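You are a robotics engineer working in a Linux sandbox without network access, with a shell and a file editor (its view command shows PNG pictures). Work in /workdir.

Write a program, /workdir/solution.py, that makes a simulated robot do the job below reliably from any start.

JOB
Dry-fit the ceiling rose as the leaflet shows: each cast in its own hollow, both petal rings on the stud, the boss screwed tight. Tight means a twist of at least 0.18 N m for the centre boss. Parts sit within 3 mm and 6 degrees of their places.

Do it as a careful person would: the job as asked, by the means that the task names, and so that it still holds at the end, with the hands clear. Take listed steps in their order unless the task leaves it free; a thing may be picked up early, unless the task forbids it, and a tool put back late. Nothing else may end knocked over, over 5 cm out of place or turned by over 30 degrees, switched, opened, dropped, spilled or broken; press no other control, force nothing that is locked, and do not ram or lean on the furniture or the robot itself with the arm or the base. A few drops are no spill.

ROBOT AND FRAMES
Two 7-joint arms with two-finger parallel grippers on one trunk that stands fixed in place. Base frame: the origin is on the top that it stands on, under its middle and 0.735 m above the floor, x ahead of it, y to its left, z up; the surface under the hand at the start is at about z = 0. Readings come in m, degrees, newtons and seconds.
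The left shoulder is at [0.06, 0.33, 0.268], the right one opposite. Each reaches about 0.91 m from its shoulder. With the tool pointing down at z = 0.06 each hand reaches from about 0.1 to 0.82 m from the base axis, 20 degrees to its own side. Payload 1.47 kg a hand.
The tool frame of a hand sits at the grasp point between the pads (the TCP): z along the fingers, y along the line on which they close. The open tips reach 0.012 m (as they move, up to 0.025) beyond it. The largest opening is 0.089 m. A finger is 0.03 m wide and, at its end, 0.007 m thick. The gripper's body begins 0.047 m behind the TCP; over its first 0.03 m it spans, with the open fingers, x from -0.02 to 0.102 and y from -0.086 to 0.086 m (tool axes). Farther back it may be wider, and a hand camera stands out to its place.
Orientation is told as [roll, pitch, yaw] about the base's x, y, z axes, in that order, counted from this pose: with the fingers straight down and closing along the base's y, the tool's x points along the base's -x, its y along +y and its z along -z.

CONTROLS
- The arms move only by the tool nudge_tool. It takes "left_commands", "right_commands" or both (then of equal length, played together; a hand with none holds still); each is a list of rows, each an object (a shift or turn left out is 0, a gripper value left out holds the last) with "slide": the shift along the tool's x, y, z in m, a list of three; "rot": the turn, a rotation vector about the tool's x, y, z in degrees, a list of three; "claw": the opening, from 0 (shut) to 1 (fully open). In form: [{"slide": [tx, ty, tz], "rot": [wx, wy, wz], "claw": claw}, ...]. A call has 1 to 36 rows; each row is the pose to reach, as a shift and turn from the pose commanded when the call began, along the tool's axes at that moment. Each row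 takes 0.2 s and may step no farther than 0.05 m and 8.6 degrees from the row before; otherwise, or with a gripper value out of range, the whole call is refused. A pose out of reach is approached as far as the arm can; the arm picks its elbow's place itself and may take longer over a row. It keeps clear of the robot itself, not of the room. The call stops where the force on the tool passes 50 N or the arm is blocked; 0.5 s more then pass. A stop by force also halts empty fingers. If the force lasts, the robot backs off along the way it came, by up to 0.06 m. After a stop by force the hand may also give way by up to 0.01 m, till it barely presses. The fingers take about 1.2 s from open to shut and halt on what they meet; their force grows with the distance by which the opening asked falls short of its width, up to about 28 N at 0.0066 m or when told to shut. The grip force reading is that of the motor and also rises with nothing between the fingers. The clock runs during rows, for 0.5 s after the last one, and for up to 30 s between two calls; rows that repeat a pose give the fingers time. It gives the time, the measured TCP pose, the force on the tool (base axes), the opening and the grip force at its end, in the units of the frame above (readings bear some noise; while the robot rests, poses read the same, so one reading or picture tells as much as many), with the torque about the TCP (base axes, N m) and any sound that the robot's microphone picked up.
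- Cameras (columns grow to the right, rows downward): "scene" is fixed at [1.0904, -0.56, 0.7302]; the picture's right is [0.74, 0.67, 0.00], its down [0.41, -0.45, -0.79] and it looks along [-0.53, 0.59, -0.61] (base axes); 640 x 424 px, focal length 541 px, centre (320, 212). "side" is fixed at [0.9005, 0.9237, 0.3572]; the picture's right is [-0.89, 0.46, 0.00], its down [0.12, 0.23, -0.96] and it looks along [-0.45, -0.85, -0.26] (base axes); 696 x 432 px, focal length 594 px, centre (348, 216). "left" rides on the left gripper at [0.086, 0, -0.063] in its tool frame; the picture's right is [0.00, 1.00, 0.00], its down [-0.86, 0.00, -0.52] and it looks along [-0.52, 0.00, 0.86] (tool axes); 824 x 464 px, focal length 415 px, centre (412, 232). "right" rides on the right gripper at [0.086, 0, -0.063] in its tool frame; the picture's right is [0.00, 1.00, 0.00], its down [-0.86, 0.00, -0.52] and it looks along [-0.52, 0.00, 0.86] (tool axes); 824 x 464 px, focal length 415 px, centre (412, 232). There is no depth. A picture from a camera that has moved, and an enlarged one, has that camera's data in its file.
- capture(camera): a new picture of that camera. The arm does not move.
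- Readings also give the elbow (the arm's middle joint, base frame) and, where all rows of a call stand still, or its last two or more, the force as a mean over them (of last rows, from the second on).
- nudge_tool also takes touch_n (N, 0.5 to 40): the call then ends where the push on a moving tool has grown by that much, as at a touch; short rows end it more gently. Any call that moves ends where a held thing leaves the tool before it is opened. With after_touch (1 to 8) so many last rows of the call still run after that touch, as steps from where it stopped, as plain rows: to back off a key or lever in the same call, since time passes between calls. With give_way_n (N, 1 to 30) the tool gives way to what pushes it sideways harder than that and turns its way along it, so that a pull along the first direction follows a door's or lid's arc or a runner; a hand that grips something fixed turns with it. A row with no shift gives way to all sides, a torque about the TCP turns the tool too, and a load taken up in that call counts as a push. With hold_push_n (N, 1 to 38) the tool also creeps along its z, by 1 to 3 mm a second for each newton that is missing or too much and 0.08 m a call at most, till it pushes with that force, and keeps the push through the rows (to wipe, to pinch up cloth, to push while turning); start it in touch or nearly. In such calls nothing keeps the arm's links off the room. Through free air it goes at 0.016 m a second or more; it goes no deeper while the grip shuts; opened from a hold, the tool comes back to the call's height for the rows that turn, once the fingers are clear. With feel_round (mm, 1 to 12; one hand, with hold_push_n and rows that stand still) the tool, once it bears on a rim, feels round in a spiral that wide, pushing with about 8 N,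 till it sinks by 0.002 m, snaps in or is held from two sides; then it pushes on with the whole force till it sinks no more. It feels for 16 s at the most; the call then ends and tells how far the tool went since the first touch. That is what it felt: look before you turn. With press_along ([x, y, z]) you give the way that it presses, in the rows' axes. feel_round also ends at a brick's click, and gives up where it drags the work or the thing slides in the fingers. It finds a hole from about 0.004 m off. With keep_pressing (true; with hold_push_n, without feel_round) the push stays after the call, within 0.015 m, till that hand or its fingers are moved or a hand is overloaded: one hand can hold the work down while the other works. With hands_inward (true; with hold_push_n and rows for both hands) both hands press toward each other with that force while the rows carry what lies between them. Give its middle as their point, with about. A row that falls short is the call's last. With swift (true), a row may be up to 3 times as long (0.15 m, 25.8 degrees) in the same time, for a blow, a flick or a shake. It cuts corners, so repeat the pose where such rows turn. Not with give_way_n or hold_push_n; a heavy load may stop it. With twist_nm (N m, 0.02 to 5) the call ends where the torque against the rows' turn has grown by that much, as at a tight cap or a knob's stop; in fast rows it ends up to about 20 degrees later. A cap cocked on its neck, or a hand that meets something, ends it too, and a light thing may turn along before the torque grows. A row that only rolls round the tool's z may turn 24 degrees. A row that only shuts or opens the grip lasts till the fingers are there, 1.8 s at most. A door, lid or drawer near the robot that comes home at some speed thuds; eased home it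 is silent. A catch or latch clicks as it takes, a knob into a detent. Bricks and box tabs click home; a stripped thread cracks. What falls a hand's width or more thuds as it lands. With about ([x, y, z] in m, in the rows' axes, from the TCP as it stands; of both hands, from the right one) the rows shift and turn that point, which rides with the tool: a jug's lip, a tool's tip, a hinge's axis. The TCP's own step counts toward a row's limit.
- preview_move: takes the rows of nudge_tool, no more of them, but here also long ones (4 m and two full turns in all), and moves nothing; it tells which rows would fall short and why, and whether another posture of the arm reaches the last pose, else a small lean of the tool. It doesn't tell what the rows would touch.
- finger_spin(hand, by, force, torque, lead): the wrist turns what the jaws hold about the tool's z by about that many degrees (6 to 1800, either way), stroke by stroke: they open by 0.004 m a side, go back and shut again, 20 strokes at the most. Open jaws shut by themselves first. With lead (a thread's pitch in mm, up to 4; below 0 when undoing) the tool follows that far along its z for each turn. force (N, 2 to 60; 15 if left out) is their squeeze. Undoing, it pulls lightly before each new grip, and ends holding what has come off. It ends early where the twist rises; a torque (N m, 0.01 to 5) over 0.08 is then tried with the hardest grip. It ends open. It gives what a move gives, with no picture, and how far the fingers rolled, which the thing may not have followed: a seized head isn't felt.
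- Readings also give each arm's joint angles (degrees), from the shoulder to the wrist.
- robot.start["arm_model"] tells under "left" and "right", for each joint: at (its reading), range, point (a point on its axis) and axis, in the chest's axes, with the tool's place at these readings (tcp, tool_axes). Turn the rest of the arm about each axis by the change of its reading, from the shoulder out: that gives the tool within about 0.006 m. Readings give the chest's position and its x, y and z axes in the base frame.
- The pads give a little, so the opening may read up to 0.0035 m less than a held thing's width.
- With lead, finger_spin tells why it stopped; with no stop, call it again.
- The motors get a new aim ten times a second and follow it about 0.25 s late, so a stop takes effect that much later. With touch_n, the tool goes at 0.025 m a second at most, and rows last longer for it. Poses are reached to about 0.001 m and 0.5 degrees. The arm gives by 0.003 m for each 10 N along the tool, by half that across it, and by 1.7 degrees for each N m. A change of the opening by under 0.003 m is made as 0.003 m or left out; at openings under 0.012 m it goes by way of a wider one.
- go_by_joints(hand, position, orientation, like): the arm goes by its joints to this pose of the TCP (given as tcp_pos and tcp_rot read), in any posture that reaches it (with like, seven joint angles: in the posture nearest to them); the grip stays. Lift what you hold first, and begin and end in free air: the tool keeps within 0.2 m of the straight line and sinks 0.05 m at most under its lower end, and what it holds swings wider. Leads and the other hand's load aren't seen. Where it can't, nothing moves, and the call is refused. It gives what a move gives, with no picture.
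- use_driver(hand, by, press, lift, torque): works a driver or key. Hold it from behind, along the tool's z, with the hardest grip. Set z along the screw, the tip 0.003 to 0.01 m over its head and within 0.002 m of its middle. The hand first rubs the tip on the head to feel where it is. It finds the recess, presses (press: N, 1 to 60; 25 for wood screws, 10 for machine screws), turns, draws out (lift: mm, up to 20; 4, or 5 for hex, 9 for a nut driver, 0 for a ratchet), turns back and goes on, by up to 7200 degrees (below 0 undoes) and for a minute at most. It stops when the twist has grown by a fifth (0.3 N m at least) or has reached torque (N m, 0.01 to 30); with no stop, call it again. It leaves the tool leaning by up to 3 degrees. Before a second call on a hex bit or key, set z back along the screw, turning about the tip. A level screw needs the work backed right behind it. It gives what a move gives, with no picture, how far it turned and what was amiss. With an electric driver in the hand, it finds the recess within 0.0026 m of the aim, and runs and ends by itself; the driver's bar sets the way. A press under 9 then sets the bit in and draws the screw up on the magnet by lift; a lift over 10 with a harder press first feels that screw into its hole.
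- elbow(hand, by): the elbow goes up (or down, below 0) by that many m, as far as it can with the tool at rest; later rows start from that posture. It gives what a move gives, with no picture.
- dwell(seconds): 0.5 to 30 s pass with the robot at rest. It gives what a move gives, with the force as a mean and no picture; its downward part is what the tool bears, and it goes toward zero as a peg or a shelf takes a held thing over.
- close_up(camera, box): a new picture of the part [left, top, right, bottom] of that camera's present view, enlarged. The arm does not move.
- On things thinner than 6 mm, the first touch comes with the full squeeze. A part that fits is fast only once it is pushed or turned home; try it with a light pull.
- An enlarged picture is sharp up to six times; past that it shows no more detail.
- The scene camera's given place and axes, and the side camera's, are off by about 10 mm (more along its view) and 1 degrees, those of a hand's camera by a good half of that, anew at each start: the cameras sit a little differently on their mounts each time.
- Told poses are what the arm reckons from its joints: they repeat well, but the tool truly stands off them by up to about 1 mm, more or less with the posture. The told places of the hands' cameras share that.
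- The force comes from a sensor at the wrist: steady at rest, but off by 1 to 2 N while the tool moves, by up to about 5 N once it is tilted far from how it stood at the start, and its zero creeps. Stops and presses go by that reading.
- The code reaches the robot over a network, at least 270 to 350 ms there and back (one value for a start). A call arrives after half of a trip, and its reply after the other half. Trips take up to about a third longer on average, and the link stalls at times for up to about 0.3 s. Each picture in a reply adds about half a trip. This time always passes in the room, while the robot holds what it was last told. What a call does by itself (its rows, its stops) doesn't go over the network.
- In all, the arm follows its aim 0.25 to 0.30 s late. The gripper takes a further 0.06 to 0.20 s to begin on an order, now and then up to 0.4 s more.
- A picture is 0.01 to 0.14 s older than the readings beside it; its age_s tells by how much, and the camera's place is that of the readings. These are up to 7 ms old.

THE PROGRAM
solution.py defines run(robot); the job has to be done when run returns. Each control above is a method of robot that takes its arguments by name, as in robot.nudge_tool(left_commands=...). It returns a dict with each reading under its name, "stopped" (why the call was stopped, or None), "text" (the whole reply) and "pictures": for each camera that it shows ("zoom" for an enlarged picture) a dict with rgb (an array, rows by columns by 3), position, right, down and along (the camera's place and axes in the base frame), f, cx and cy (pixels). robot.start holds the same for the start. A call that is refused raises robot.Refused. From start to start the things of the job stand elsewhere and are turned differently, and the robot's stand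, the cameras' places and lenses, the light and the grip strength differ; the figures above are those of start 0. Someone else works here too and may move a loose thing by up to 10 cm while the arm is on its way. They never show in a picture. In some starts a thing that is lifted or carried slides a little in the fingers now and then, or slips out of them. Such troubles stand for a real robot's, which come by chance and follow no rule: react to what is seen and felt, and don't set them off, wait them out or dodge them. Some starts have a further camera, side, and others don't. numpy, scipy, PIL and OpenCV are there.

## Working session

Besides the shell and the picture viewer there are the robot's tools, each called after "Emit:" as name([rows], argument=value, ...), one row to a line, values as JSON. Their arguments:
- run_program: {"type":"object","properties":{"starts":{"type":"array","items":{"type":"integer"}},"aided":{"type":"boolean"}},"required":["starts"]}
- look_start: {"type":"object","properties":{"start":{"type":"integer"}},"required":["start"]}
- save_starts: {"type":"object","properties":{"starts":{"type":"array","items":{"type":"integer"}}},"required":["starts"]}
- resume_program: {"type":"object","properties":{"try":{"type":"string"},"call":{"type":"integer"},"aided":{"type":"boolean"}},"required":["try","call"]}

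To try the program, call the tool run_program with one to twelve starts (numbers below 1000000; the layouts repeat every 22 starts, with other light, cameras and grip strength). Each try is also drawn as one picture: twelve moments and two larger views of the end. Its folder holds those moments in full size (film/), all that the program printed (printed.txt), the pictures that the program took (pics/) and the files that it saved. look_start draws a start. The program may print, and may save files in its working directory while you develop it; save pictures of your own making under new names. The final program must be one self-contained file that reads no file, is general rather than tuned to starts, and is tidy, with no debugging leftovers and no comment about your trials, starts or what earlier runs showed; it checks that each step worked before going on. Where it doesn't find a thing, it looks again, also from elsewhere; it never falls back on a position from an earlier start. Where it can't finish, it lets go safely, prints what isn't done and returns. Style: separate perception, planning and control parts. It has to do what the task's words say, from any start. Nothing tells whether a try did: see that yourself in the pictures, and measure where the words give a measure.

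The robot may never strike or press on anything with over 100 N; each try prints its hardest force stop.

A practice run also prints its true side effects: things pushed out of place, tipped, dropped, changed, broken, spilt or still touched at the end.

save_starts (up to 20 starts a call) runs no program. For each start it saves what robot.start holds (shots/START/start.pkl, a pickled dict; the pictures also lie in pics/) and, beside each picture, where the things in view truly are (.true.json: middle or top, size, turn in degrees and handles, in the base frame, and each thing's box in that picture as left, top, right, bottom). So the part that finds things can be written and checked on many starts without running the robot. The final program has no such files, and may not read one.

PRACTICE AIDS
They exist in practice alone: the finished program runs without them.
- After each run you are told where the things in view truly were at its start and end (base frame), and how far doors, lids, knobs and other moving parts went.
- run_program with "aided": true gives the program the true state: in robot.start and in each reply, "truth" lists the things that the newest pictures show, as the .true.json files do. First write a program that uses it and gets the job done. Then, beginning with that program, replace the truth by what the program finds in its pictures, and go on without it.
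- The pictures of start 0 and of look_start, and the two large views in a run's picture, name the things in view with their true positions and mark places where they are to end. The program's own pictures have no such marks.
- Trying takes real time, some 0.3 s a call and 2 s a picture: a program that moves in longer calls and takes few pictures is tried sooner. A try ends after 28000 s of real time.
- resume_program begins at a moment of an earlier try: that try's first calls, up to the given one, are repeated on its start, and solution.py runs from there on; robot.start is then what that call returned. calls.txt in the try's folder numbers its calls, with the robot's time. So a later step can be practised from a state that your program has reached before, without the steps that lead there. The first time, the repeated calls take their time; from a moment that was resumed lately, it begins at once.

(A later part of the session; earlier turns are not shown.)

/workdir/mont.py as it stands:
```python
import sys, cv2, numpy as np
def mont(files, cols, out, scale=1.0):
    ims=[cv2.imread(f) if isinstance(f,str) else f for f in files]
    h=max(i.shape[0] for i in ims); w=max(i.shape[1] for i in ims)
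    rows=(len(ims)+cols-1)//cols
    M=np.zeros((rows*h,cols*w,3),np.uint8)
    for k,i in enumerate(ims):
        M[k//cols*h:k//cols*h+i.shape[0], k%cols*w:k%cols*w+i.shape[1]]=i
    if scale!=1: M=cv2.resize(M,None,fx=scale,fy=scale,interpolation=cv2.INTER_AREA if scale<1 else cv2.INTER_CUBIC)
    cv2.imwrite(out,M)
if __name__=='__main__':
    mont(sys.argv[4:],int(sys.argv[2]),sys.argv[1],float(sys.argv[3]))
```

```bash
cd /workdir; cat runs/013_start14/log.txt | tail -120; wc -l src/*.py dev/*.py; cat solution.py
```

```text
[  37]    #31 go_by l 2.6s [-24, -25, -1, 106, 0, 99, 0] [0.3586, 0.4693, 0.4386] op 0.0888 0.0 F [-0.2, -0.3, 0.2] dq [ 1. -0. -1.] err [-0.5 -0.2  0.6] 
[  39]    #32 go_by r 4.6s [-34, 24, 1, 83, 22, 95, -135] [0.5293, -0.5246, 0.251] op 0.0888 0.0 F [-0.1, -0.3, -0.7] dq [-1.  0.  1.] err [ 0.4  0.1 -0.1] 
[  40]    #33 view 15 right None
[  41]    #34 go_by r 2.8s [-50, -33, 0, 144, 12, 65, -75] [0.2978, -0.5562, 0.2512] op 0.0888 0.2 F [0.2, 0.3, 0.2] dq [-0. -0.  0.] err [-0.5 -0.6  0.1] 
[  42]    #35 view 16 right None
[  43]    #36 go_by r 3.9s [22, 18, 2, 98, 21, 45, -54] [0.6273, -0.0345, 0.2511] op 0.0888 0.0 F [0.2, -0.2, 0.3] dq [-2. -0.  2.] err [-0.7 -1.1 -0.1] 
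[  44]    #37 go_by r 1.5s [47, 33, 1, 78, 22, 44, -44] [0.5137, 0.2395, 0.2515] op 0.0888 0.0 F [-0.3, 0.5, 0.4] dq [-1. -0.  1.] err [-0.5 -0.8  0.4] 
[  45]    #38 view 17 right None
[  46]    #39 go_by r 2.9s [62, 20, 2, 99, 14, 32, -26] [0.3404, 0.2825, 0.2503] op 0.0888 0.1 F [0.4, -0.2, -0.2] dq [-2.  0.  2.] err [ 0.8 -0.2 -0.8] 
[  46]    #40 view 18 right None
[  48]    #41 go_by r 3.7s [2, 14, 0, 98, 0, 56, 2] [0.6502, -0.313, 0.2514] op 0.0888 0.1 F [0.0, 0.0, 0.5] dq [ 0.  0. -0.] err [0.5 1.3 0.3] 
[  49]    #42 view 19 right None
[  50]    #43 go_by r 3.5s [42, 54, 0, 44, -2, 51, 3] [0.6649, 0.2109, 0.2518] op 0.0888 0.1 F [0.3, -0.4, 1.3] dq [-0. -0.  0.] err [ 0.4 -1.   0.7] 
[  51]    #44 view 20 right None
[  67] PLAN broad leaf [0.4898 0.2402 0.0195] tilt 0 sc 0.86 left tilts 0 0 seat 1 open 0.058
[  71]    #45 nudge l 14.6s [-24, -24, -1, 106, 0, 99, 0] [0.3593, 0.4698, 0.438] op 0.058 0.0 F [-0.1, 0.2, 0.2] {'left_commands': (1, 0, np.float64(0.6538895152198422))} 
[  72]    #46 go_by r 1.5s [25, 34, 1, 64, -2, 58, 2] [0.7174, -0.0244, 0.3135] op 0.0888 0.0 F [-0.1, -0.2, 0.9] dq [-1. -0.  0.] err [ 0.7 -1.7  0.5] 
[  73]    #47 go_by r 3.1s [-24, -24, 0, 106, 0, 99, 0] [0.3595, -0.4687, 0.4383] op 0.0888 0.1 F [0.0, 0.0, 0.0] dq [ 1.  0. -0.] err [0.4 0.8 0.3] 
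[  74]    #48 go_by l 2.2s [6, 4, 6, 133, -1, 43, 17] [0.4876, 0.2395, 0.1108] op 0.058 0.1 F [-0.1, 0.2, 0.2] dq [-6.  0.  6.] err [-0.2 -0.5 -0.2] 
[  75]    #49 view 21 left None
[  75] SEEN [0.0002 0.0001 0.    ] tilt 0.0 sc 0.69
[  75] PLAN broad leaf [0.49   0.2402 0.0195] tilt 0 sc 0.69 left tilts 0 0 seat 1 open 0.058
[  77]    #50 nudge l 4.7s [12, 13, 0, 136, 1, 31, 16] [0.4886, 0.2406, 0.0408] op 0.058 0.0 F [0.0, 0.2, 0.2] {'left_commands': (5, [0.0008, -0.0003, 0.0698], None), 'touch_n': 5} 
[  78]    #51 view 22 left None
[  78] BETWEEN [ 0.0003 -0.0004  0.    ] tilt 0.0 sc 0.61 arrival [ 0.0006  0.0005 -0.0002]
[  79]    #52 nudge l 2.5s [12, 13, 0, 136, 0, 31, 16] [0.4887, 0.2407, 0.0413] op 0.042 27.2 F [0.0, 0.2, 0.4] {'left_commands': (2, 0, 0)} 
[  80]    #53 nudge l 1.3s [12, 8, 0, 135, 0, 37, 16] [0.488, 0.24, 0.0763] op 0.042 27.1 F [0.1, 0.4, -0.6] {'left_commands': (2, [0.0001, 0.0002, -0.035], None)} 
[  82]    #54 go_by l 2.5s [34, 22, 2, 113, -1, 45, -53] [0.4893, 0.0183, 0.0872] op 0.042 27.6 F [-0.3, 0.5, -0.2] dq [-1. -0.  2.] err [-0.4  0.  -0.3] 
[  83]    #55 view 23 left None
[  83] HOVER plate [ 0.3 -0.4 -0.5  0.3  0.  -0. ] loose [ 0.5 -0.3 -1.5  0.3 -0.9 -0.3] 0.63 steady [-0.   0.1 -0.1 -0.1 -0.5 -0.8] 0.54
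[  84]    #56 nudge l 1.9s [34, 25, 2, 114, -1, 42, -54] [0.4904, 0.0179, 0.0614] op 0.042 26.7 F [0.0, 0.2, -0.2] {'left_commands': (2, [0.0003, -0.0007, 0.0266], None)} 
[  85]    #57 nudge l 1.1s [34, 25, 2, 114, -1, 42, -54] [0.4902, 0.018, 0.06] op 0.042 26.7 F [0.0, 0.1, -0.2] {'left_commands': (1, [-0.0, 0.0004, 0.0008], None)} 
[  85]    #58 nudge l 1.1s [34, 24, 2, 114, 0, 41, -54] [0.4902, 0.0179, 0.0612] op 0.042 27.2 F [-0.2, 0.3, -0.2] {'left_commands': (1, [0.0001, 0.0002, -0.0006], None)} 
[  87]    #59 nudge l 3.1s [34, 25, 2, 114, -1, 40, -54] [0.4903, 0.018, 0.0538] op 0.042 27.4 F [-0.1, 0.0, 0.7] {'left_commands': (12, [-0.0001, 0.0, 0.011], None), 'touch_n': 4} stopped in row 11 (left hand): the force on the tool changed by as much as was asked; the commanded pose now lies on the row's line, as far along as the tool got
[  87] DOWN short 1.2 lateral [0.2626 0.0487]
[  88]    #60 nudge l 1.3s [34, 25, 2, 114, -1, 40, -54] [0.4903, 0.0181, 0.0537] op 0.0504 0.0 F [-0.2, 0.1, 0.3] {'left_commands': (1, 0, np.float64(0.5636978579481399))} 
[  89]    #61 nudge l 1.7s [33, 18, 3, 112, 0, 50, -54] [0.4898, 0.0179, 0.1235] op 0.0504 0.0 F [0.0, 0.2, -0.2] {'left_commands': (4, [0.0, 0.0, -0.07], None)} 
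[  90]    #62 view 24 left None
[  90] AFTER [ 0.4  0.3 -0.  -0.3 -0.  -0.1] 0.70
[  90] PLAN broad leaf [0.5999 0.24   0.0195] tilt 0 sc 0.83 left tilts 0 0 seat 2 open 0.058
[  90]    #63 nudge l 2.1s [33, 18, 3, 112, 0, 50, -54] [0.4899, 0.0179, 0.1231] op 0.0584 0.0 F [0.0, 0.3, -0.2] {'left_commands': (1, 0, np.float64(0.6538895152198422))} 
[  91]    #64 go_by l 2.3s [9, 22, 0, 108, 0, 50, 6] [0.5976, 0.2407, 0.1107] op 0.0584 0.0 F [-0.1, 0.2, 0.1] dq [-0.  0. -0.] err [-0.3  0.5 -0.3] 
[  92]    #65 view 25 left None
[  92] SEEN [0.0002 0.0002 0.    ] tilt 0.0 sc 0.77
[  93] PLAN broad leaf [0.6001 0.2403 0.0195] tilt 0 sc 0.77 left tilts 0 0 seat 2 open 0.058
[  94]    #66 nudge l 4.6s [10, 29, 0, 111, 0, 40, 5] [0.5984, 0.24, 0.0407] op 0.0584 0.0 F [0.0, 0.2, 0.1] {'left_commands': (5, [0.0007, -0.0, 0.0697], None), 'touch_n': 5} 
[  95]    #67 view 26 left None
[  95] BETWEEN [ 0.0002 -0.0005  0.    ] tilt 0.0 sc 0.58 arrival [ 0.0003 -0.0004 -0.0003]
[  96]    #68 nudge l 2.9s [10, 29, 0, 111, 0, 40, 6] [0.5985, 0.2399, 0.0411] op 0.042 26.9 F [-0.1, 0.2, 0.4] {'left_commands': (2, 0, 0)} 
[  98]    #69 nudge l 1.2s [10, 25, 0, 110, 0, 45, 5] [0.5983, 0.2397, 0.0759] op 0.042 27.5 F [-0.1, -0.1, -0.4] {'left_commands': (2, [0.0001, -0.0001, -0.035], None)} 
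[ 100]    #70 go_by l 2.3s [47, 17, 1, 113, -1, 50, 49] [0.4112, -0.0598, 0.1223] op 0.042 27.2 F [0.1, 0.3, -0.4] dq [-1. -0.  1.] err [-0.8  0.3 -0.2] 
[ 100]    #71 go_by l 1.2s [47, 21, 1, 115, -1, 44, 49] [0.412, -0.0599, 0.0877] op 0.042 27.6 F [-0.3, 0.0, -0.2] dq [-1. -0.  1.] err [-0.   0.2  0.2] 
[ 101]    #72 view 27 left None
[ 101] HOVER plate [ 0.1  0.1 -0.5  0.1  0.1  0. ] loose [ 0.8 -0.1 -1.4 -0.2 -1.6 -0.4] 0.44 steady [ 0.9  0.   0.  -0.   0.1 -0.8] 0.45
[ 102]    #73 nudge l 1.8s [46, 24, 2, 115, -1, 41, 48] [0.4108, -0.0605, 0.0602] op 0.042 26.8 F [0.2, 0.1, -0.2] {'left_commands': (2, [-0.0008, 0.0001, 0.0274], None)} 
[ 103]    #74 nudge l 1.1s [47, 24, 1, 115, -1, 41, 48] [0.4115, -0.0598, 0.0602] op 0.042 27.4 F [0.0, 0.0, -0.1] {'left_commands': (1, [0.0005, -0.0005, -0.0001], None)} 
[ 104]    #75 nudge l 1.1s [47, 24, 2, 115, -1, 41, 48] [0.4115, -0.0598, 0.0602] op 0.042 27.0 F [0.1, 0.1, -0.1] {'left_commands': (1, [-0.0002, 0.0002, -0.0], None)} 
[ 107]    #76 nudge l 3.2s [46, 25, 2, 115, -1, 40, 48] [0.4122, -0.0599, 0.0532] op 0.042 27.2 F [-0.3, 0.1, 0.7] {'left_commands': (12, [0.0, 0.0001, 0.011], None), 'touch_n': 4} stopped in row 12 (left hand): the force on the tool changed by as much as was asked; the commanded pose now lies on the row's line, as far along as the tool got
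[ 107] DOWN short 1.0 lateral [0.8822 0.087 ]
[ 108]    #77 nudge l 1.5s [46, 25, 2, 115, -1, 40, 48] [0.4122, -0.0599, 0.0531] op 0.0504 0.0 F [0.0, -0.1, 0.0] {'left_commands': (1, 0, np.float64(0.5636978579481399))} 
[ 108]    #78 nudge l 1.7s [46, 18, 2, 113, 0, 50, 48] [0.412, -0.0601, 0.1237] op 0.0504 0.1 F [0.0, 0.2, 0.1] {'left_commands': (4, [0.0, 0.0, -0.07], None)} 
[ 109]    #79 view 28 left None
[ 110] AFTER [-0.5 -0.   0.4 -0.1 -0.1 -0.8] 0.65
[ 110] PLAN broad leaf [0.5999 0.1652 0.0195] tilt 0 sc 0.82 left tilts 0 0 seat 3 open 0.058
[ 110]    #80 nudge l 2.2s [46, 18, 2, 112, 0, 50, 48] [0.412, -0.0599, 0.1231] op 0.0584 0.1 F [0.0, 0.0, 0.0] {'left_commands': (1, 0, np.float64(0.6538895152198422))} 
[ 112]    #81 go_by l 2.5s [17, 25, 0, 104, 0, 51, 20] [0.5978, 0.1639, 0.1108] op 0.0584 0.2 F [-0.1, 0.1, 0.3] dq [0. 0. 0.] err [-0.1 -1.1 -0.2] 
[ 113]    #82 view 29 left None
[ 113] SEEN [0.0001 0.0001 0.    ] tilt 0.0 sc 0.75
[ 113] PLAN broad leaf [0.6001 0.1652 0.0195] tilt 0 sc 0.75 left tilts 0 0 seat 3 open 0.058
[ 115]    #83 nudge l 5.5s [17, 32, 0, 106, 0, 42, 20] [0.5984, 0.1659, 0.041] op 0.0584 0.1 F [0.1, 0.1, 0.5] {'left_commands': (5, [0.0001, -0.0012, 0.0698], None), 'touch_n': 5} 
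[ 116]    #84 view 30 left None
[ 116] BETWEEN [ 0.0003 -0.0001  0.    ] tilt 0.0 sc 0.58 arrival [ 0.0003  0.0008 -0.    ]
[ 117]    #85 nudge l 2.4s [17, 32, 0, 106, 0, 42, 20] [0.5984, 0.1664, 0.0414] op 0.042 27.6 F [0.0, 0.2, 0.1] {'left_commands': (2, 0, 0)} 
[ 118]    #86 nudge l 1.3s [17, 28, 0, 105, 0, 47, 20] [0.5981, 0.1662, 0.0763] op 0.042 27.5 F [0.0, -0.1, -0.5] {'left_commands': (2, [-0.0001, 0.0001, -0.035], None)} 
[ 121]    #87 go_by l 3.8s [49, 38, -2, 80, 1, 61, 137] [0.4908, -0.1376, 0.1225] op 0.042 26.7 F [0.1, 0.1, -0.4] dq [ 1.  0. -2.] err [ 0.5  0.1 -0. ] 
[ 122]    #88 go_by l 1.2s [49, 40, -2, 82, 1, 57, 137] [0.4905, -0.1378, 0.0883] op 0.042 27.1 F [0.0, -0.1, -0.2] dq [ 1. -0. -2.] err [ 0.2 -0.1  0.8] 
[ 123]    #89 view 31 left None
[ 123] HOVER plate [-0.5 -0.3 -0.3  0.   0.   0. ] loose [ -0.4  -0.5   0.8  -0.3 -15.6  -0.5] 0.49 steady [ 0.4 -0.4  0.   0.   0.1 -0.2] 0.32
[ 124]    #90 nudge l 2.0s [54, 58, -6, 56, -5, 79, 142] [0.4906, -0.1458, 0.06] op 0.042 26.8 F [-0.9, 2.6, 2.7] {'left_commands': (3, [-0.0085, 0.0, 0.0286], None)} 
[ 125]    #91 nudge l 1.1s [54, 58, -6, 56, -5, 79, 142] [0.491, -0.1459, 0.0599] op 0.042 27.0 F [-0.9, 4.3, 3.7] {'left_commands': (1, [-0.0006, -0.0001, 0.0001], None)} 
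[ 126]    #92 nudge l 1.1s [54, 58, -6, 56, -5, 79, 142] [0.491, -0.1459, 0.0599] op 0.042 27.0 F [-0.7, 4.1, 3.5] {'left_commands': (1, [-0.0004, -0.0005, 0.0], None)} 
[ 128]    #93 nudge l 1.9s [54, 58, -6, 57, -5, 78, 142] [0.4907, -0.1449, 0.0567] op 0.042 26.8 F [0.2, 2.7, -1.2] {'left_commands': (12, [-0.0029, 0.0001, 0.0106], None), 'touch_n': 4} stopped in row 5 (left hand): the force on the tool changed by as much as was asked; the commanded pose now lies on the row's line, as far along as the tool got
[ 128] DOWN short 5.0 lateral [0.1597 1.4116]
[ 129]    #94 view 32 left None
[ 129] HOVER plate [-0.3 -0.1 -0.1  0.1 -0.  -0. ] loose [-3.3  0.6  2.8 -0.2 -6.9 -0.5] 0.66 steady [-0.7  0.1  0.1  0.   0.7 -0.3] 0.65
[ 130]    #95 nudge l 1.7s [54, 57, -6, 57, -5, 78, 142] [0.49, -0.1451, 0.0592] op 0.042 27.1 F [1.5, 2.5, -1.4] {'left_commands': (1, [0.0007, -0.0, -0.0024], None)} 
[ 132]    #96 nudge l 1.1s [54, 57, -6, 58, -5, 78, 142] [0.4904, -0.145, 0.0591] op 0.042 27.3 F [-0.3, 4.9, -1.1] {'left_commands': (1, [0.0, 0.0005, -0.0004], None)} 
[ 133]    #97 nudge l 1.1s [54, 56, -5, 59, -5, 76, 142] [0.4903, -0.1447, 0.059] op 0.042 27.4 F [0.0, 4.8, -0.9] {'left_commands': (1, [-0.0, 0.0001, -0.0006], None)} 
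[ 134]    #98 nudge l 1.1s [54, 57, -6, 58, -5, 78, 141] [0.4907, -0.1452, 0.0599] op 0.042 26.8 F [0.2, 4.2, -1.7] {'left_commands': (1, [-0.0003, 0.0002, -0.0007], None)} 
[ 136]    #99 nudge l 1.5s [54, 57, -6, 57, -5, 78, 141] [0.4909, -0.1454, 0.0601] op 0.042 26.9 F [-0.6, 3.6, 1.0] {'left_commands': (11, [-0.0029, 0.0001, 0.0106], None), 'touch_n': 4} stopped in row 4 (left hand): the force on the tool changed by as much as was asked; the commanded pose now lies on the row's line, as far along as the tool got
[ 136] DOWN short 8.5 lateral [ 0.3631 -0.221 ]
[ 137]    #100 view 33 left None
[ 137] HOVER plate [-0.3 -0.6 -0.1  0.  -0.   0. ] loose [-3.   0.2  1.6 -0.2 -7.8  0.6] 0.62 steady [-0.9  0.6 -0.1 -0.3 -0.4 -1. ] 0.54
[ 138]    #101 nudge l 1.7s [54, 57, -6, 57, -5, 78, 141] [0.4908, -0.1454, 0.0604] op 0.042 27.0 F [0.2, 4.3, -1.4] {'left_commands': (1, [0.0007, -0.0, -0.0024], None)} 
[ 139]    #102 nudge l 1.1s [54, 56, -5, 58, -5, 77, 140] [0.4896, -0.1475, 0.0641] op 0.042 26.8 F [0.0, 0.2, -0.2] {'left_commands': (1, [0.0011, -0.0006, -0.0021], None)} 
[ 140]    #103 nudge l 1.1s [54, 56, -5, 58, -5, 78, 141] [0.4901, -0.1449, 0.0638] op 0.042 26.6 F [0.1, 0.0, -0.2] {'left_commands': (1, [0.0022, 0.0005, 0.002], None)} 
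[ 141]    #104 nudge l 1.1s [54, 56, -5, 58, -5, 78, 141] [0.4903, -0.1447, 0.0621] op 0.042 27.2 F [0.0, 0.3, -0.2] {'left_commands': (1, [-0.0003, 0.0001, 0.001], None)} 
[ 143]    #105 nudge l 2.8s [54, 57, -5, 58, -5, 77, 141] [0.491, -0.1449, 0.0561] op 0.042 27.2 F [-0.3, 0.7, 0.7] {'left_commands': (11, [-0.0028, 0.0002, 0.0106], None), 'touch_n': 4} stopped in row 10 (left hand): the force on the tool changed by as much as was asked; the commanded pose now lies on the row's line, as far along as the tool got
[ 143] DOWN short 1.3 lateral [ 0.8007 -0.0236]
[ 144]    #106 nudge l 1.5s [54, 57, -5, 58, -5, 77, 141] [0.4911, -0.145, 0.0561] op 0.0504 0.1 F [-0.2, 0.1, 0.3] {'left_commands': (1, 0, np.float64(0.5636978579481399))} 
[ 145]    #107 nudge l 1.7s [54, 60, -5, 41, -4, 91, 140] [0.4908, -0.163, 0.1232] op 0.0504 0.2 F [-0.2, 0.2, -0.2] {'left_commands': (4, [-0.0, 0.0, -0.07], None)} 
[ 146]    #108 view 34 left None
[ 146] AFTER [ 0.5 -0.6  0.2 -0.   0.  -1.6] 0.77
[ 146] PLAN broad leaf [0.4898 0.1652 0.0195] tilt 0 sc 0.77 right tilts 0 0 seat 0 open 0.058
[ 146]    #109 nudge r 2.3s [-24, -24, 0, 106, 0, 99, 0] [0.3597, -0.4686, 0.4379] op 0.058 0.2 F [-0.1, 0.0, -0.2] {'right_commands': (1, 0, np.float64(0.6538895152198422))} 
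[ 148]    #110 go_by l 2.7s [35, 39, -4, 63, -3, 88, 105] [0.5897, 0.0245, 0.2169] op 0.0504 0.1 F [-0.1, 0.1, -0.1] dq [ 0.  0. -0.] err [-0.3 -1.4 -0.1] 
[ 149]    #111 go_by l 3.9s [-24, -24, -1, 106, 0, 99, 1] [0.3601, 0.4692, 0.4382] op 0.0504 0.1 F [-0.1, -0.1, 0.3] dq [ 1.  0. -1.] err [ 1.  -0.3  0.2] 
[ 151]    #112 go_by r 3.9s [32, 28, -1, 86, 1, 67, -97] [0.5779, -0.023, 0.1921] op 0.058 0.1 F [0.0, -0.2, 0.3] dq [ 1.  0. -1.] err [ 0.1 -0.3 -0.6] 
[ 152]    #113 go_by r 2.5s [48, 43, 2, 74, -2, 63, -128] [0.4878, 0.1647, 0.111] op 0.058 0.1 F [-0.3, -0.4, -0.2] dq [-2.  0.  2.] err [-0.  -0.6 -0. ] 
[ 153]    #114 view 35 right None
[ 153] SEEN [ 0.0003 -0.0006  0.    ] tilt 0.0 sc 0.80
[ 153] PLAN broad leaf [0.4902 0.1646 0.0195] tilt 0 sc 0.80 right tilts 0 0 seat 0 open 0.058
[ 155]    #115 nudge r 5.3s [47, 48, 3, 77, -3, 54, -128] [0.4883, 0.165, 0.041] op 0.058 0.0 F [0.2, -0.6, -0.3] {'right_commands': (5, [-0.0006, -0.0, 0.07], None), 'touch_n': 5} 
[ 156]    #116 view 36 right None
[ 156] BETWEEN [-0.0002 -0.0005  0.    ] tilt 0.0 sc 0.60 arrival [ 0.0001  0.0003 -0.    ]
[ 158]    #117 nudge r 3.0s [47, 48, 3, 77, -3, 54, -128] [0.4884, 0.1649, 0.041] op 0.042 26.7 F [0.1, -0.6, -0.2] {'right_commands': (2, 0, 0)} 
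[ 159]    #118 nudge r 1.3s [47, 45, 4, 76, -3, 58, -127] [0.4883, 0.1646, 0.0759] op 0.042 26.6 F [-0.4, -0.4, -0.6] {'right_commands': (2, [-0.0001, 0.0002, -0.035], None)} 
[ 162]    #119 go_by r 4.2s [28, 29, 0, 101, 0, 49, 28] [0.5684, -0.0592, 0.0882] op 0.042 27.3 F [-0.3, -0.2, -0.5] dq [-0. -0.  0.] err [0.4 0.2 0.7] 
[ 163]    #120 view 37 right None
[ 163] HOVER plate [-0.2 -1.3  0.1  0.1 -0.  -0.2] loose [ -0.2   0.4   4.6   0.2 -11.    0.6] 0.44 steady [ 0.2  0.7 -0.  -0.2  0.1 -0.1] 0.34
   119 src/a_geometry.py
   232 src/b_shapes.py
   197 src/c_vision.py
   140 src/d_bench.py
   230 src/e_parts.py
   100 src/f_kinematics.py
   312 src/g_paths.py
   232 src/h_grasps.py
    82 src/j_control.py
   215 src/k_job.py
    36 dev/base.py
    21 dev/core0.py
    14 dev/geo.py
    35 dev/hooks.py
    46 dev/kin0.py
    51 dev/lib.py
    11 dev/m1.py
    85 dev/m2.py
    18 dev/m3.py
    56 dev/m4.py
    22 dev/m5.py
    79 dev/m6.py
    12 dev/m7.py
    14 dev/t1.py
     8 dev/t10.py
     7 dev/t11.py
    38 dev/t12.py
    16 dev/t13.py
    25 dev/t2.py
    19 dev/t3.py
     7 dev/t4.py
    17 dev/t5.py
    13 dev/t6.py
    28 dev/t7.py
    14 dev/t8.py
     8 dev/t9.py
  2559 total
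import glob
for _f in sorted(glob.glob('/workdir/src/[a-z]_*.py')): exec(compile(open(_f).read(),_f,'exec'))
exec(open('/workdir/dev/hooks.py').read())
def run(robot):
    job=Job(robot)
    try:
        job.survey(0.06,job.get_bearings())
        for shape in SEATS:
            for _ in range(7 if shape is not BOSS else 1):
                if job.bench.free_seats(shape): job.transfer(shape)
    finally: dump(job)
```

```bash
cd /workdir; cat src/k_job.py src/j_control.py dev/hooks.py dev/lib.py
```

```text
# ======================================================================================
# The job
# ======================================================================================

class Job:
    def __init__(self, robot):
        self.hands = Hands(robot)
        self.bench = None
        self.active = None
        self.failed_grips = []

    def reach(self, hand):
        """What the arm can do once the other one, if it is at work, has made way."""
        other = other_hand(hand)
        other_joints = self.hands.joints(other)
        if self.active == other:
            other_joints = Reach(self.bench, other, other_joints, self.hands.joints(hand)).parked()
        return Reach(self.bench, hand, self.hands.joints(hand), other_joints)

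    def go(self, hand, goal, load=None):
        """Bring an arm to a posture through free air."""
        if self.active == other_hand(hand):
            self.go(self.active, self.reach(self.active).parked())
        self.active, barred = hand, []
        for _ in range(4):
            path = Router(self.reach(hand), self.hands.opening(hand), load).route(goal, barred)
            if path is None:
                break
            for joints in path:
                start = self.hands.joints(hand)
                try:
                    stop = self.hands.go(hand, joints)
                except Hitch:
                    barred.append((start, joints))
                    break
                if stop:
                    raise Hitch(f"the {hand} arm was stopped: {stop}")
            else:
                return
        raise Hitch(f"the {hand} arm found no way")

    def look_from(self, hand, postures):
        """A view from the first of these postures that the arm gets to, or None."""
        for joints in postures[:3]:
            try:
                self.go(hand, joints)
                return self.hands.look(hand)
            except Hitch:
                continue
        return None

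    def calibrate(self, hand):
        """Learn the hand camera's true mount, and the plate's place, from views of the plate."""
        tried, sights = [], []
        while len(sights) < 4 and len(tried) < 8:
            view = self.look_from(hand, plate_views(self.reach(hand), tried))
            if view is None:
                break
            tried.append(view)
            fit = find_plate(view, self.bench.plate, 0.06)
            if fit is not None:
                sights.append((view, fit))
        if len(sights) < 3:
            return []
        self.hands.mount_error[hand], self.bench.plate = calibrate_camera(sights)
        for view in tried:
            view.pose = view.told @ self.hands.mount_error[hand]
        return tried

    def get_bearings(self):
        """Find the fixtures and calibrate both hands' cameras; return the views taken for it."""
        scene = View(self.hands.readings["pictures"]["scene"])
        self.bench = bench = first_impression(scene)
        rough_plate = bench.plate
        first = min(HANDS, key=lambda hand: np.linalg.norm(self.hands.tool(hand)[:2, 3] - bench.plate[:2, 3]))
        views = self.calibrate(first)
        correction = bench.plate @ inverse(rough_plate)
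        scene.pose, bench.leaflet = correction @ scene.pose, correction @ bench.leaflet
        bench.mat, bench.doubt = find_mat(views, bench.plate), 0.02
        facing = self.look_from(first, leaflet_views(self.reach(first)))
        bench.leaflet = find_leaflet([*views, facing or scene], bench.mat)
        bench.doubt = 0.003
        return views + self.calibrate(other_hand(first))

    def survey(self, border, views=()):
        """Look over the mat and a border round it, and list the loose parts anew."""
        bench, views = self.bench, list(views)
        reaches = [self.reach(self.active), self.reach(other_hand(self.active))]
        for hand, joints in plan_survey(reaches, survey_points(bench, border), [view.pose for view in views]):
            views += filter(None, [self.look_from(hand, [joints])])
        bench.mat = find_mat(views, bench.plate)
        bench.parts = [part for part in bench.parts if part.seat is not None]
        notice_parts(bench, views)

    def look_round(self, place):
        """Look at a place from two sides, and list the loose parts there anew."""
        views = []
        for hand in (self.active, other_hand(self.active)):
            while len(views) < 2 and (view := self.look_from(hand, spot_views(self.reach(hand), place, views))):
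                views.append(view)
        self.bench.parts = [part for part in self.bench.parts
                            if part.seat is not None or np.linalg.norm(part.middle - place) > 0.03]
        notice_parts(self.bench, views)

    def choose(self, shape, view):
        """A part of this kind, and how to pick it and where to take it; first of all one in the view."""
        bench = self.bench
        parts = sorted(bench.loose(shape), key=lambda part: (
            part.sighting is not view, not bench.over_plate(part.middle), -part.score * odds_of(part.pose) ** 3))
        parts = parts[:len(bench.free_seats(shape))]
        transfers = Transfers(bench, [self.reach(hand) for hand in HANDS], self.failed_grips)
        for planner, part in itertools.product((transfers.to_seat, transfers.to_mat), parts):
            if plan := planner(part):
                return part, *plan
        raise Hitch(f"no way to take a {shape.name}")

    def line_up(self, shape):
        """Bring a hand over a part, till the plan from a close look at it begins where the hand is."""
        hands, bench, view = self.hands, self.bench, None
        for _ in range(8):
            if not bench.loose(shape):
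                self.survey(0.06)
            part, pick, drop = self.choose(shape, view)
            log('PLAN', shape.name, part.middle, 'tilt %.0f sc %.2f' % (tilt_of(part.pose), part.score), pick.hand, 'tilts %.0f %.0f' % (tool_tilt(pick.tool(part)), tool_tilt(drop.pose @ pick.grip)), 'seat', drop.seat, 'open %.3f' % pick.opening)
            hands.set_opening(pick.hand, pick.opening)
            if part.sighting is view and close_poses(backed(pick.tool(part), APPROACH), hands.tool(pick.hand), 0.012, 9):
                return part, pick, drop
            self.go(pick.hand, pick.joints)
            view = hands.look(pick.hand)
            seen = refit(part, [view], bench.others(part))
            log('SEEN', seen.middle - part.middle, 'tilt %.1f sc %.2f' % (tilt_of(seen.pose), seen.score)); mark(view, seen)
            bench.parts = bench.others(part) + [seen] * bool(seen.score > 0.5)
            notice_parts(bench, [view])
            if not any(other.sighting is view for other in bench.loose(shape)):
                self.look_round(part.middle)
        raise Hitch(f"the {shape.name} is not where it is looked for")

    def pick_up(self, part, pick):
        """Take the part and raise it; return it with its pose in the tool's frame."""
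        hands, hand, tool = self.hands, pick.hand, pick.tool(part)
        self.failed_grips.append(tool)
        start = backed(tool, APPROACH)
        stop = hands.move(hand, [start, tool], touch_n=5)
        seen = None if stop else refit(part, [hands.look(hand)])
        if seen: log('BETWEEN', seen.middle - part.middle, 'tilt %.1f sc %.2f' % (tilt_of(seen.pose), seen.score), 'arrival', hands.tool(hand)[:3, 3] - tool[:3, 3]); mark(seen.sighting, seen)
        if stop or seen.score < 0.45 or np.linalg.norm(seen.middle - part.middle) > 3.5 * MM:
            hands.move(hand, [start])
            raise Hitch(f"the {part.shape.name} was not between the fingers")
        hands.shut(hand)
        if not hands.holds(hand, pick.width):
            hands.set_opening(hand, pick.opening)
            hands.move(hand, [start])
            raise Hitch(f"the fingers missed the {part.shape.name}")
        self.bench.parts.remove(part)
        self.failed_grips.pop()
        held = Part(part.shape, inverse(shifted(pick.grip, (hands.tool(hand)[2, 3] - tool[2, 3]) * part.pose[2, :3])))
        hands.move(hand, [shifted(hands.tool(hand), LIFT * EZ)])
        return held

    def let_go(self, hand, width):
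        self.hands.set_opening(hand, width + RELEASE_SPARE)
        self.hands.move(hand, [backed(self.hands.tool(hand), APPROACH)])

    def put_on_mat(self, pick, held, drop):
        hands, hand = self.hands, pick.hand
        goal = drop.pose @ pick.grip
        hands.move(hand, [shifted(goal, 6 * MM * EZ)], touch_n=4) or hands.move(hand, [goal], MM, touch_n=4)
        self.let_go(hand, pick.width)
        self.look_round(apply(drop.pose, held.shape.middle[None])[0])

    def put_in_seat(self, pick, held, drop):
        hands, hand, bench, shape = self.hands, pick.hand, self.bench, held.shape
        entry = entry_depth(shape)
        for attempt in range(4):
            view = hands.look(hand)
            plate = sight_plate(bench, view, [Part(shape, view.tool @ held.pose), *bench.parts])
            loose, steady = sight_held(held, view, False), sight_held(held, view, True)
            log('HOVER plate', None if plate is None else tw(bench.plate, plate), 'loose', tw(held.pose, loose.pose), '%.2f' % loose.score, 'steady', tw(held.pose, steady.pose), '%.2f' % steady.score)
            held = steady if steady.score > loose.score - 0.1 or attempt else loose
            mark(view, Part(shape, view.tool @ held.pose), plate)
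            if plate is None or held.score < 0.4:
                raise Hitch("lost sight")
            seat = plate @ inverse(bench.plate) @ drop.pose
            goal = seat @ inverse(held.pose)
            if attempt:
                hands.move(hand, [shifted(hands.tool(hand), 2.5 * MM * EZ)])
            hands.move_exactly(hand, shifted(goal, (entry + 2.5 * MM) * EZ))
            stop = hands.move(hand, [shifted(hands.tool(hand), -(entry + 5.5 * MM) * EZ)], max(MM, entry / 25), touch_n=4)
            short = hands.tool(hand)[2, 3] - goal[2, 3]
            log('DOWN short %.1f' % (short * 1000), 'lateral', (hands.tool(hand)[:2, 3] - goal[:2, 3]) * 1000)
            if short < 2.7 * MM or shape is BOSS:
                break
            held.pose = inverse(hands.tool(hand)) @ shifted(hands.tool(hand) @ held.pose, (entry - short) * EZ)
        if shape is BOSS:
            return
        self.let_go(hand, pick.width)
        part, view = Part(shape, drop.pose, seat=drop.seat), hands.look(hand)
        seen = refit(part, [view], bench.parts)
        plate = sight_plate(bench, view, [part, *bench.parts])
        log('AFTER', tw(plate @ inverse(bench.plate) @ drop.pose, seen.pose) if plate is not None else None, '%.2f' % seen.score); mark(view, seen, plate)
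        if plate is not None and seen.score > 0.5 and seat_of(seen, plate, 2 * MM) == drop.seat:
            bench.parts.append(part)
        else:
            self.look_round(part.middle)

    def transfer(self, shape):
        part, pick, drop = self.line_up(shape)
        held = self.pick_up(part, pick)
        self.go(pick.hand, drop.joints, held)
        if drop.seat is None:
            self.put_on_mat(pick, held, drop)
        else:
            self.put_in_seat(pick, held, drop)


# ======================================================================================
# Control
# ======================================================================================

class Hitch(Exception):
    """A step did not work as planned."""


class Hands:
    """The robot's controls, in terms of poses, with its latest readings."""

    def __init__(self, robot):
        self.robot, self.readings = robot, robot.start
        self.mount_error = {hand: np.eye(4) for hand in HANDS}

    def joints(self, hand):
        return np.array(self.readings[f"{hand}_joint angles"], float)

    def tool(self, hand):
        turned = Rotation.from_euler("xyz", self.readings[f"{hand}_tcp_rot"], degrees=True)
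        return make_pose(self.readings[f"{hand}_tcp_pos"], turned.as_matrix() @ TOOL_DOWN)

    def opening(self, hand):
        return self.readings[f"{hand}_opening"]

    def call(self, control, **arguments):
        """Use a control; tell why it stopped early, if it did."""
        try:
            self.readings = getattr(self.robot, control)(**arguments)
        except self.robot.Refused as refusal:
            raise Hitch(f"{control} was refused: {refusal}") from None
        return self.readings["stopped"]

    def look(self, camera, box=None):
        """A view from a camera, or an enlarged one of a box in its picture."""
        if box is None:
            picture = self.robot.capture(camera=camera)["pictures"][camera]
        else:
            picture = self.robot.close_up(camera=camera, box=[int(edge) for edge in box])["pictures"]["zoom"]
        if camera not in HANDS:
            return View(picture)
        return View(picture, self.mount_error[camera], self.tool(camera), self.opening(camera))

    def go(self, hand, joints):
        tool = tool_pose(hand, joints)
        orientation = Rotation.from_matrix(tool[:3, :3] @ TOOL_DOWN).as_euler("xyz", degrees=True)
        return self.call("go_by_joints", hand=hand, position=tool[:3, 3].tolist(),
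                         orientation=orientation.tolist(), like=joints.tolist())

    def nudge(self, hand, rows, **options):
        return self.call("nudge_tool", **{f"{hand}_commands": rows}, **options)

    def move(self, hand, goals, step=0.02, **options):
        """Go straight from pose to pose, in rows no longer than a step."""
        rows, last = [], np.zeros(6)
        for goal in goals:
            relative = inverse(self.tool(hand)) @ goal
            target = np.r_[relative[:3, 3], np.degrees(rotation_vector(relative[:3, :3]))]
            count = int(np.max(np.linalg.norm((target - last).reshape(2, 3), axis=1) / (step, 6))) + 1
            rows += [{"slide": row[:3].tolist(), "rot": row[3:].tolist()} for row in np.linspace(last, target, count + 1)[1:]]
            last = target
        return self.nudge(hand, rows, **options)

    def move_exactly(self, hand, goal):
        """Go to a pose, and make up for what the arm falls short."""
        for _ in range(3):
            stop = self.move(hand, [goal])
            if stop or close_poses(self.tool(hand), goal, 0.3 * MM, 0.25):
                return stop

    def set_opening(self, hand, opening):
        for _ in range(3):
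            if abs(self.opening(hand) - opening) > 3 * MM:
                self.nudge(hand, [{"claw": min(opening / FULL_OPENING, 1)}])

    def shut(self, hand):
        self.nudge(hand, [{"claw": 0}] * 2)

    def holds(self, hand, width):
        return -6 * MM < self.opening(hand) - width < 3 * MM
# development only: logging of calls and pictures
import pickle, time, sys
LOG=open('log.txt','w',buffering=1); T0=time.time(); SHOTS=[]
np.set_printoptions(precision=4,suppress=True,linewidth=200)
def log(*a): print('[%4.0f]'%(time.time()-T0),*a,file=LOG)
_call=Hands.call
def call(self,control,**kw):
    hand=kw.get('hand') or ('left' if 'left_commands' in kw else 'right'); t0=self.readings['time']
    try: r=_call(self,control,**kw)
    except Hitch as e: log('   REFUSED',control,hand,e,np.round(kw.get('like',0))); raise
    R=self.readings; x=''
    if 'like' in kw: x='dq %s err %s'%(np.round(self.joints(hand)-kw['like'])[:3],np.round((self.tool(hand)[:3,3]-kw['position'])*1000,1))
    else: x=str({k:(v if not k.endswith('commands') else (len(v),np.round(v[-1].get('slide',0),4).tolist(),v[-1].get('claw'))) for k,v in kw.items()})
    log('   #%d'%self.robot_calls(),control[:5],hand[0],'%.1fs'%(R['time']-t0),np.round(self.joints(hand)).astype(int).tolist(),R[hand+'_tcp_pos'],'op',R[hand+'_opening'],R[hand+'_grip_force'],'F',R[hand+'_force'],x,r or '')
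    if control=='finger_spin' or 'feel_round' in kw or 'sound' in R['text'] or 'hear' in R['text']: log('      TEXT',R['text'].replace('\n',' | ')[:500])
    return r
NC=[0]
def robot_calls(self): NC[0]+=1; return NC[0]
Hands.call=call; Hands.robot_calls=robot_calls
_vi=View.__init__
def vi(self,picture,mount_error=np.eye(4),tool=None,opening=FULL_OPENING):
    _vi(self,picture,mount_error,tool,opening); self.id=len(SHOTS)
    p={k:v for k,v in picture.items() if k!='rgb'}; p['png']=cv2.imencode('.jpg',picture['rgb'],[cv2.IMWRITE_JPEG_QUALITY,97,cv2.IMWRITE_JPEG_SAMPLING_FACTOR,cv2.IMWRITE_JPEG_SAMPLING_FACTOR_444])[1]
    SHOTS.append(dict(picture=p,mount=mount_error,tool=tool,opening=opening))
View.__init__=vi
_look=Hands.look
def look(self,camera,box=None):
    v=_look(self,camera,box); SHOTS[v.id]['cam']=camera; log('   #%d'%self.robot_calls(),'view',v.id,camera,box); return v
Hands.look=look
def dump(job,**kw):
    b=job.bench
    pickle.dump(dict(shots=SHOTS,marks=MARKS,mount=job.hands.mount_error,joints={h:job.hands.joints(h) for h in HANDS},bench=b and dict(plate=b.plate,mat=b.mat,leaflet=b.leaflet,parts=[(p.shape.name,p.pose,p.score,p.seat) for p in b.parts]),**kw),open('dump.pkl','wb'))
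MARKS=[]
def mark(view,part,plate=None): MARKS.append((view.id,part.shape.name,part.pose,plate))
def tw(a,b): return np.round(twist_between(a,b,a[:3,3])*[1e3,1e3,1e3,57.3,57.3,57.3],1)
import sys, glob, pickle, time, json
sys.path.insert(0,'/workdir'); sys.path.insert(0,'/workdir/dev')
for _f in sorted(glob.glob('/workdir/src/[a-z]_*.py')): exec(compile(open(_f).read(),_f,'exec'))
from mont import mont
np.set_printoptions(precision=4,suppress=True,linewidth=170)
def start(s): return pickle.load(open(f'/workdir/shots/{s}/start.pkl','rb'))
def canvas(v,g=0.7): return np.ascontiguousarray((255*(v.levels[0][...,::-1].clip(0,255)/255.)**g).astype('u1'))
def draw(im,v,shape,pose,col=None,k=1,off=(0,0),r=1):
    e=shape.edges(pose,v.eye); P=apply(pose,e.points); uv=v.project(P)[0]; ok=v.shows(P)
    for u,c,t in zip(uv[ok],e.contrast[ok],e.trust[ok]):
        cc=col or ((0,255,0) if abs(c)>.3 and t==1 else (0,255,255) if abs(c)>.3 else (255,0,255))
        cv2.circle(im,tuple(np.round(((u-off+.5)*k-.5)*16).astype(int)),int(r*16),cc,-1,cv2.LINE_AA,4)
    return im
def crop(v,shape,pose,size=300,half=None,dr=True):
    c,d=v.project(apply(pose,shape.middle[None])); c=c[0]; h=(half or shape.radius*1.25)*v.f/d[0]
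    k=size/2/h; off=c-h
    M=np.array([[k,0,(-off[0]+.5)*k-.5],[0,k,(-off[1]+.5)*k-.5]])
    im=cv2.warpAffine(canvas(v),M,(size,size),flags=cv2.INTER_CUBIC)
    return draw(im,v,shape,pose,k=k,off=off,r=0.8) if dr else im
def label(im,t,y=14): cv2.putText(im,t,(3,y),0,0.45,(0,255,255),1,cv2.LINE_AA); return im
BYNAME={s.name:s for s in SEATS}
def load(run):
    d=pickle.load(open(glob.glob(f'/workdir/runs/{run}*/dump.pkl')[0],'rb')); b=d['bench']
    d['B']=Bench(b['plate'],b['mat'],b['leaflet'],0.003,[Part(BYNAME[n],p,sc,se) for n,p,sc,se in b['parts']]); return d
def getview(d,k):
    s=d['shots'][k]; p=dict(s['picture']); p['rgb']=cv2.imdecode(p['png'],1)
    v=View(p,d['mount'].get(s.get('cam'),np.eye(4)),s['tool'],s['opening']); v.id=k; return v
def survey_run(s): return '010_start11/' if s==11 else (f'011_start{s}/' if 1<=s<=10 else f'012_start{s}/')
def loads(s):
    d=pickle.load(open(f'/workdir/runs/{survey_run(s)}dump.pkl','rb')); b=d['bench']
    d['B']=Bench(b['plate'],b['mat'],b['leaflet'],0.003,[]); d['views']=[getview(d,k) for k in d['survey']]; return d
def truth(s):
    out={}
    for f in sorted(glob.glob(f'/workdir/shots/{s}/pics/*.true.json')):
        for t in json.load(open(f))['things']: out[(t['name'],tuple(t['centre']))]=t
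    return list(out.values())
def true_middle(p):
    return apply(p.pose,p.shape.middle[None])[0]
def compare(parts,T):
    rows=[]; used=set()
    for t in T:
        c=np.array(t['centre']); k=min(range(len(parts)),key=lambda k:np.linalg.norm(parts[k].middle-c)); p=parts[k]; e=(p.middle-c)*1000
        if np.linalg.norm(e)>15: rows.append(f"MISSING {t['name']} {c} tilt {t['tilt']}"); continue
        used.add(k); dy=0 if p.shape.is_round else (yaw_of(p.pose)-t['yaw']+180)%360-180; dt=tilt_of(p.pose)-t['tilt']
        if not t['name'].startswith(p.shape.name) or np.abs(e).max()>2.5 or abs(dy)>4 or abs(dt)>5 or p.score<.6:
            rows.append(f"{t['name']} {c} tilt {t['tilt']} -> {p.shape.name} sc {p.score:.2f} e {np.round(e,1)} dyaw {dy:.0f} dtilt {dt:.0f}")
    rows.append(' | '.join(f"{p.shape.name[:5]} {np.round(p.middle,3)} t{tilt_of(p.pose):.0f} sc {p.score:.2f}" for k,p in sorted(enumerate(parts),key=lambda x:x[1].shape.name) if k not in used))
    return rows
def loadp(s):
    d=loads(s); m,ps=pickle.load(open(f'/workdir/view/parts{s}.pkl','rb')); d['B'].mat=m; d['B'].parts=[Part(BYNAME[n],p,sc) for n,p,sc in ps]; return d
def nearest(B,xy): return min(B.parts,key=lambda p:np.linalg.norm(p.middle[:2]-xy))
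```

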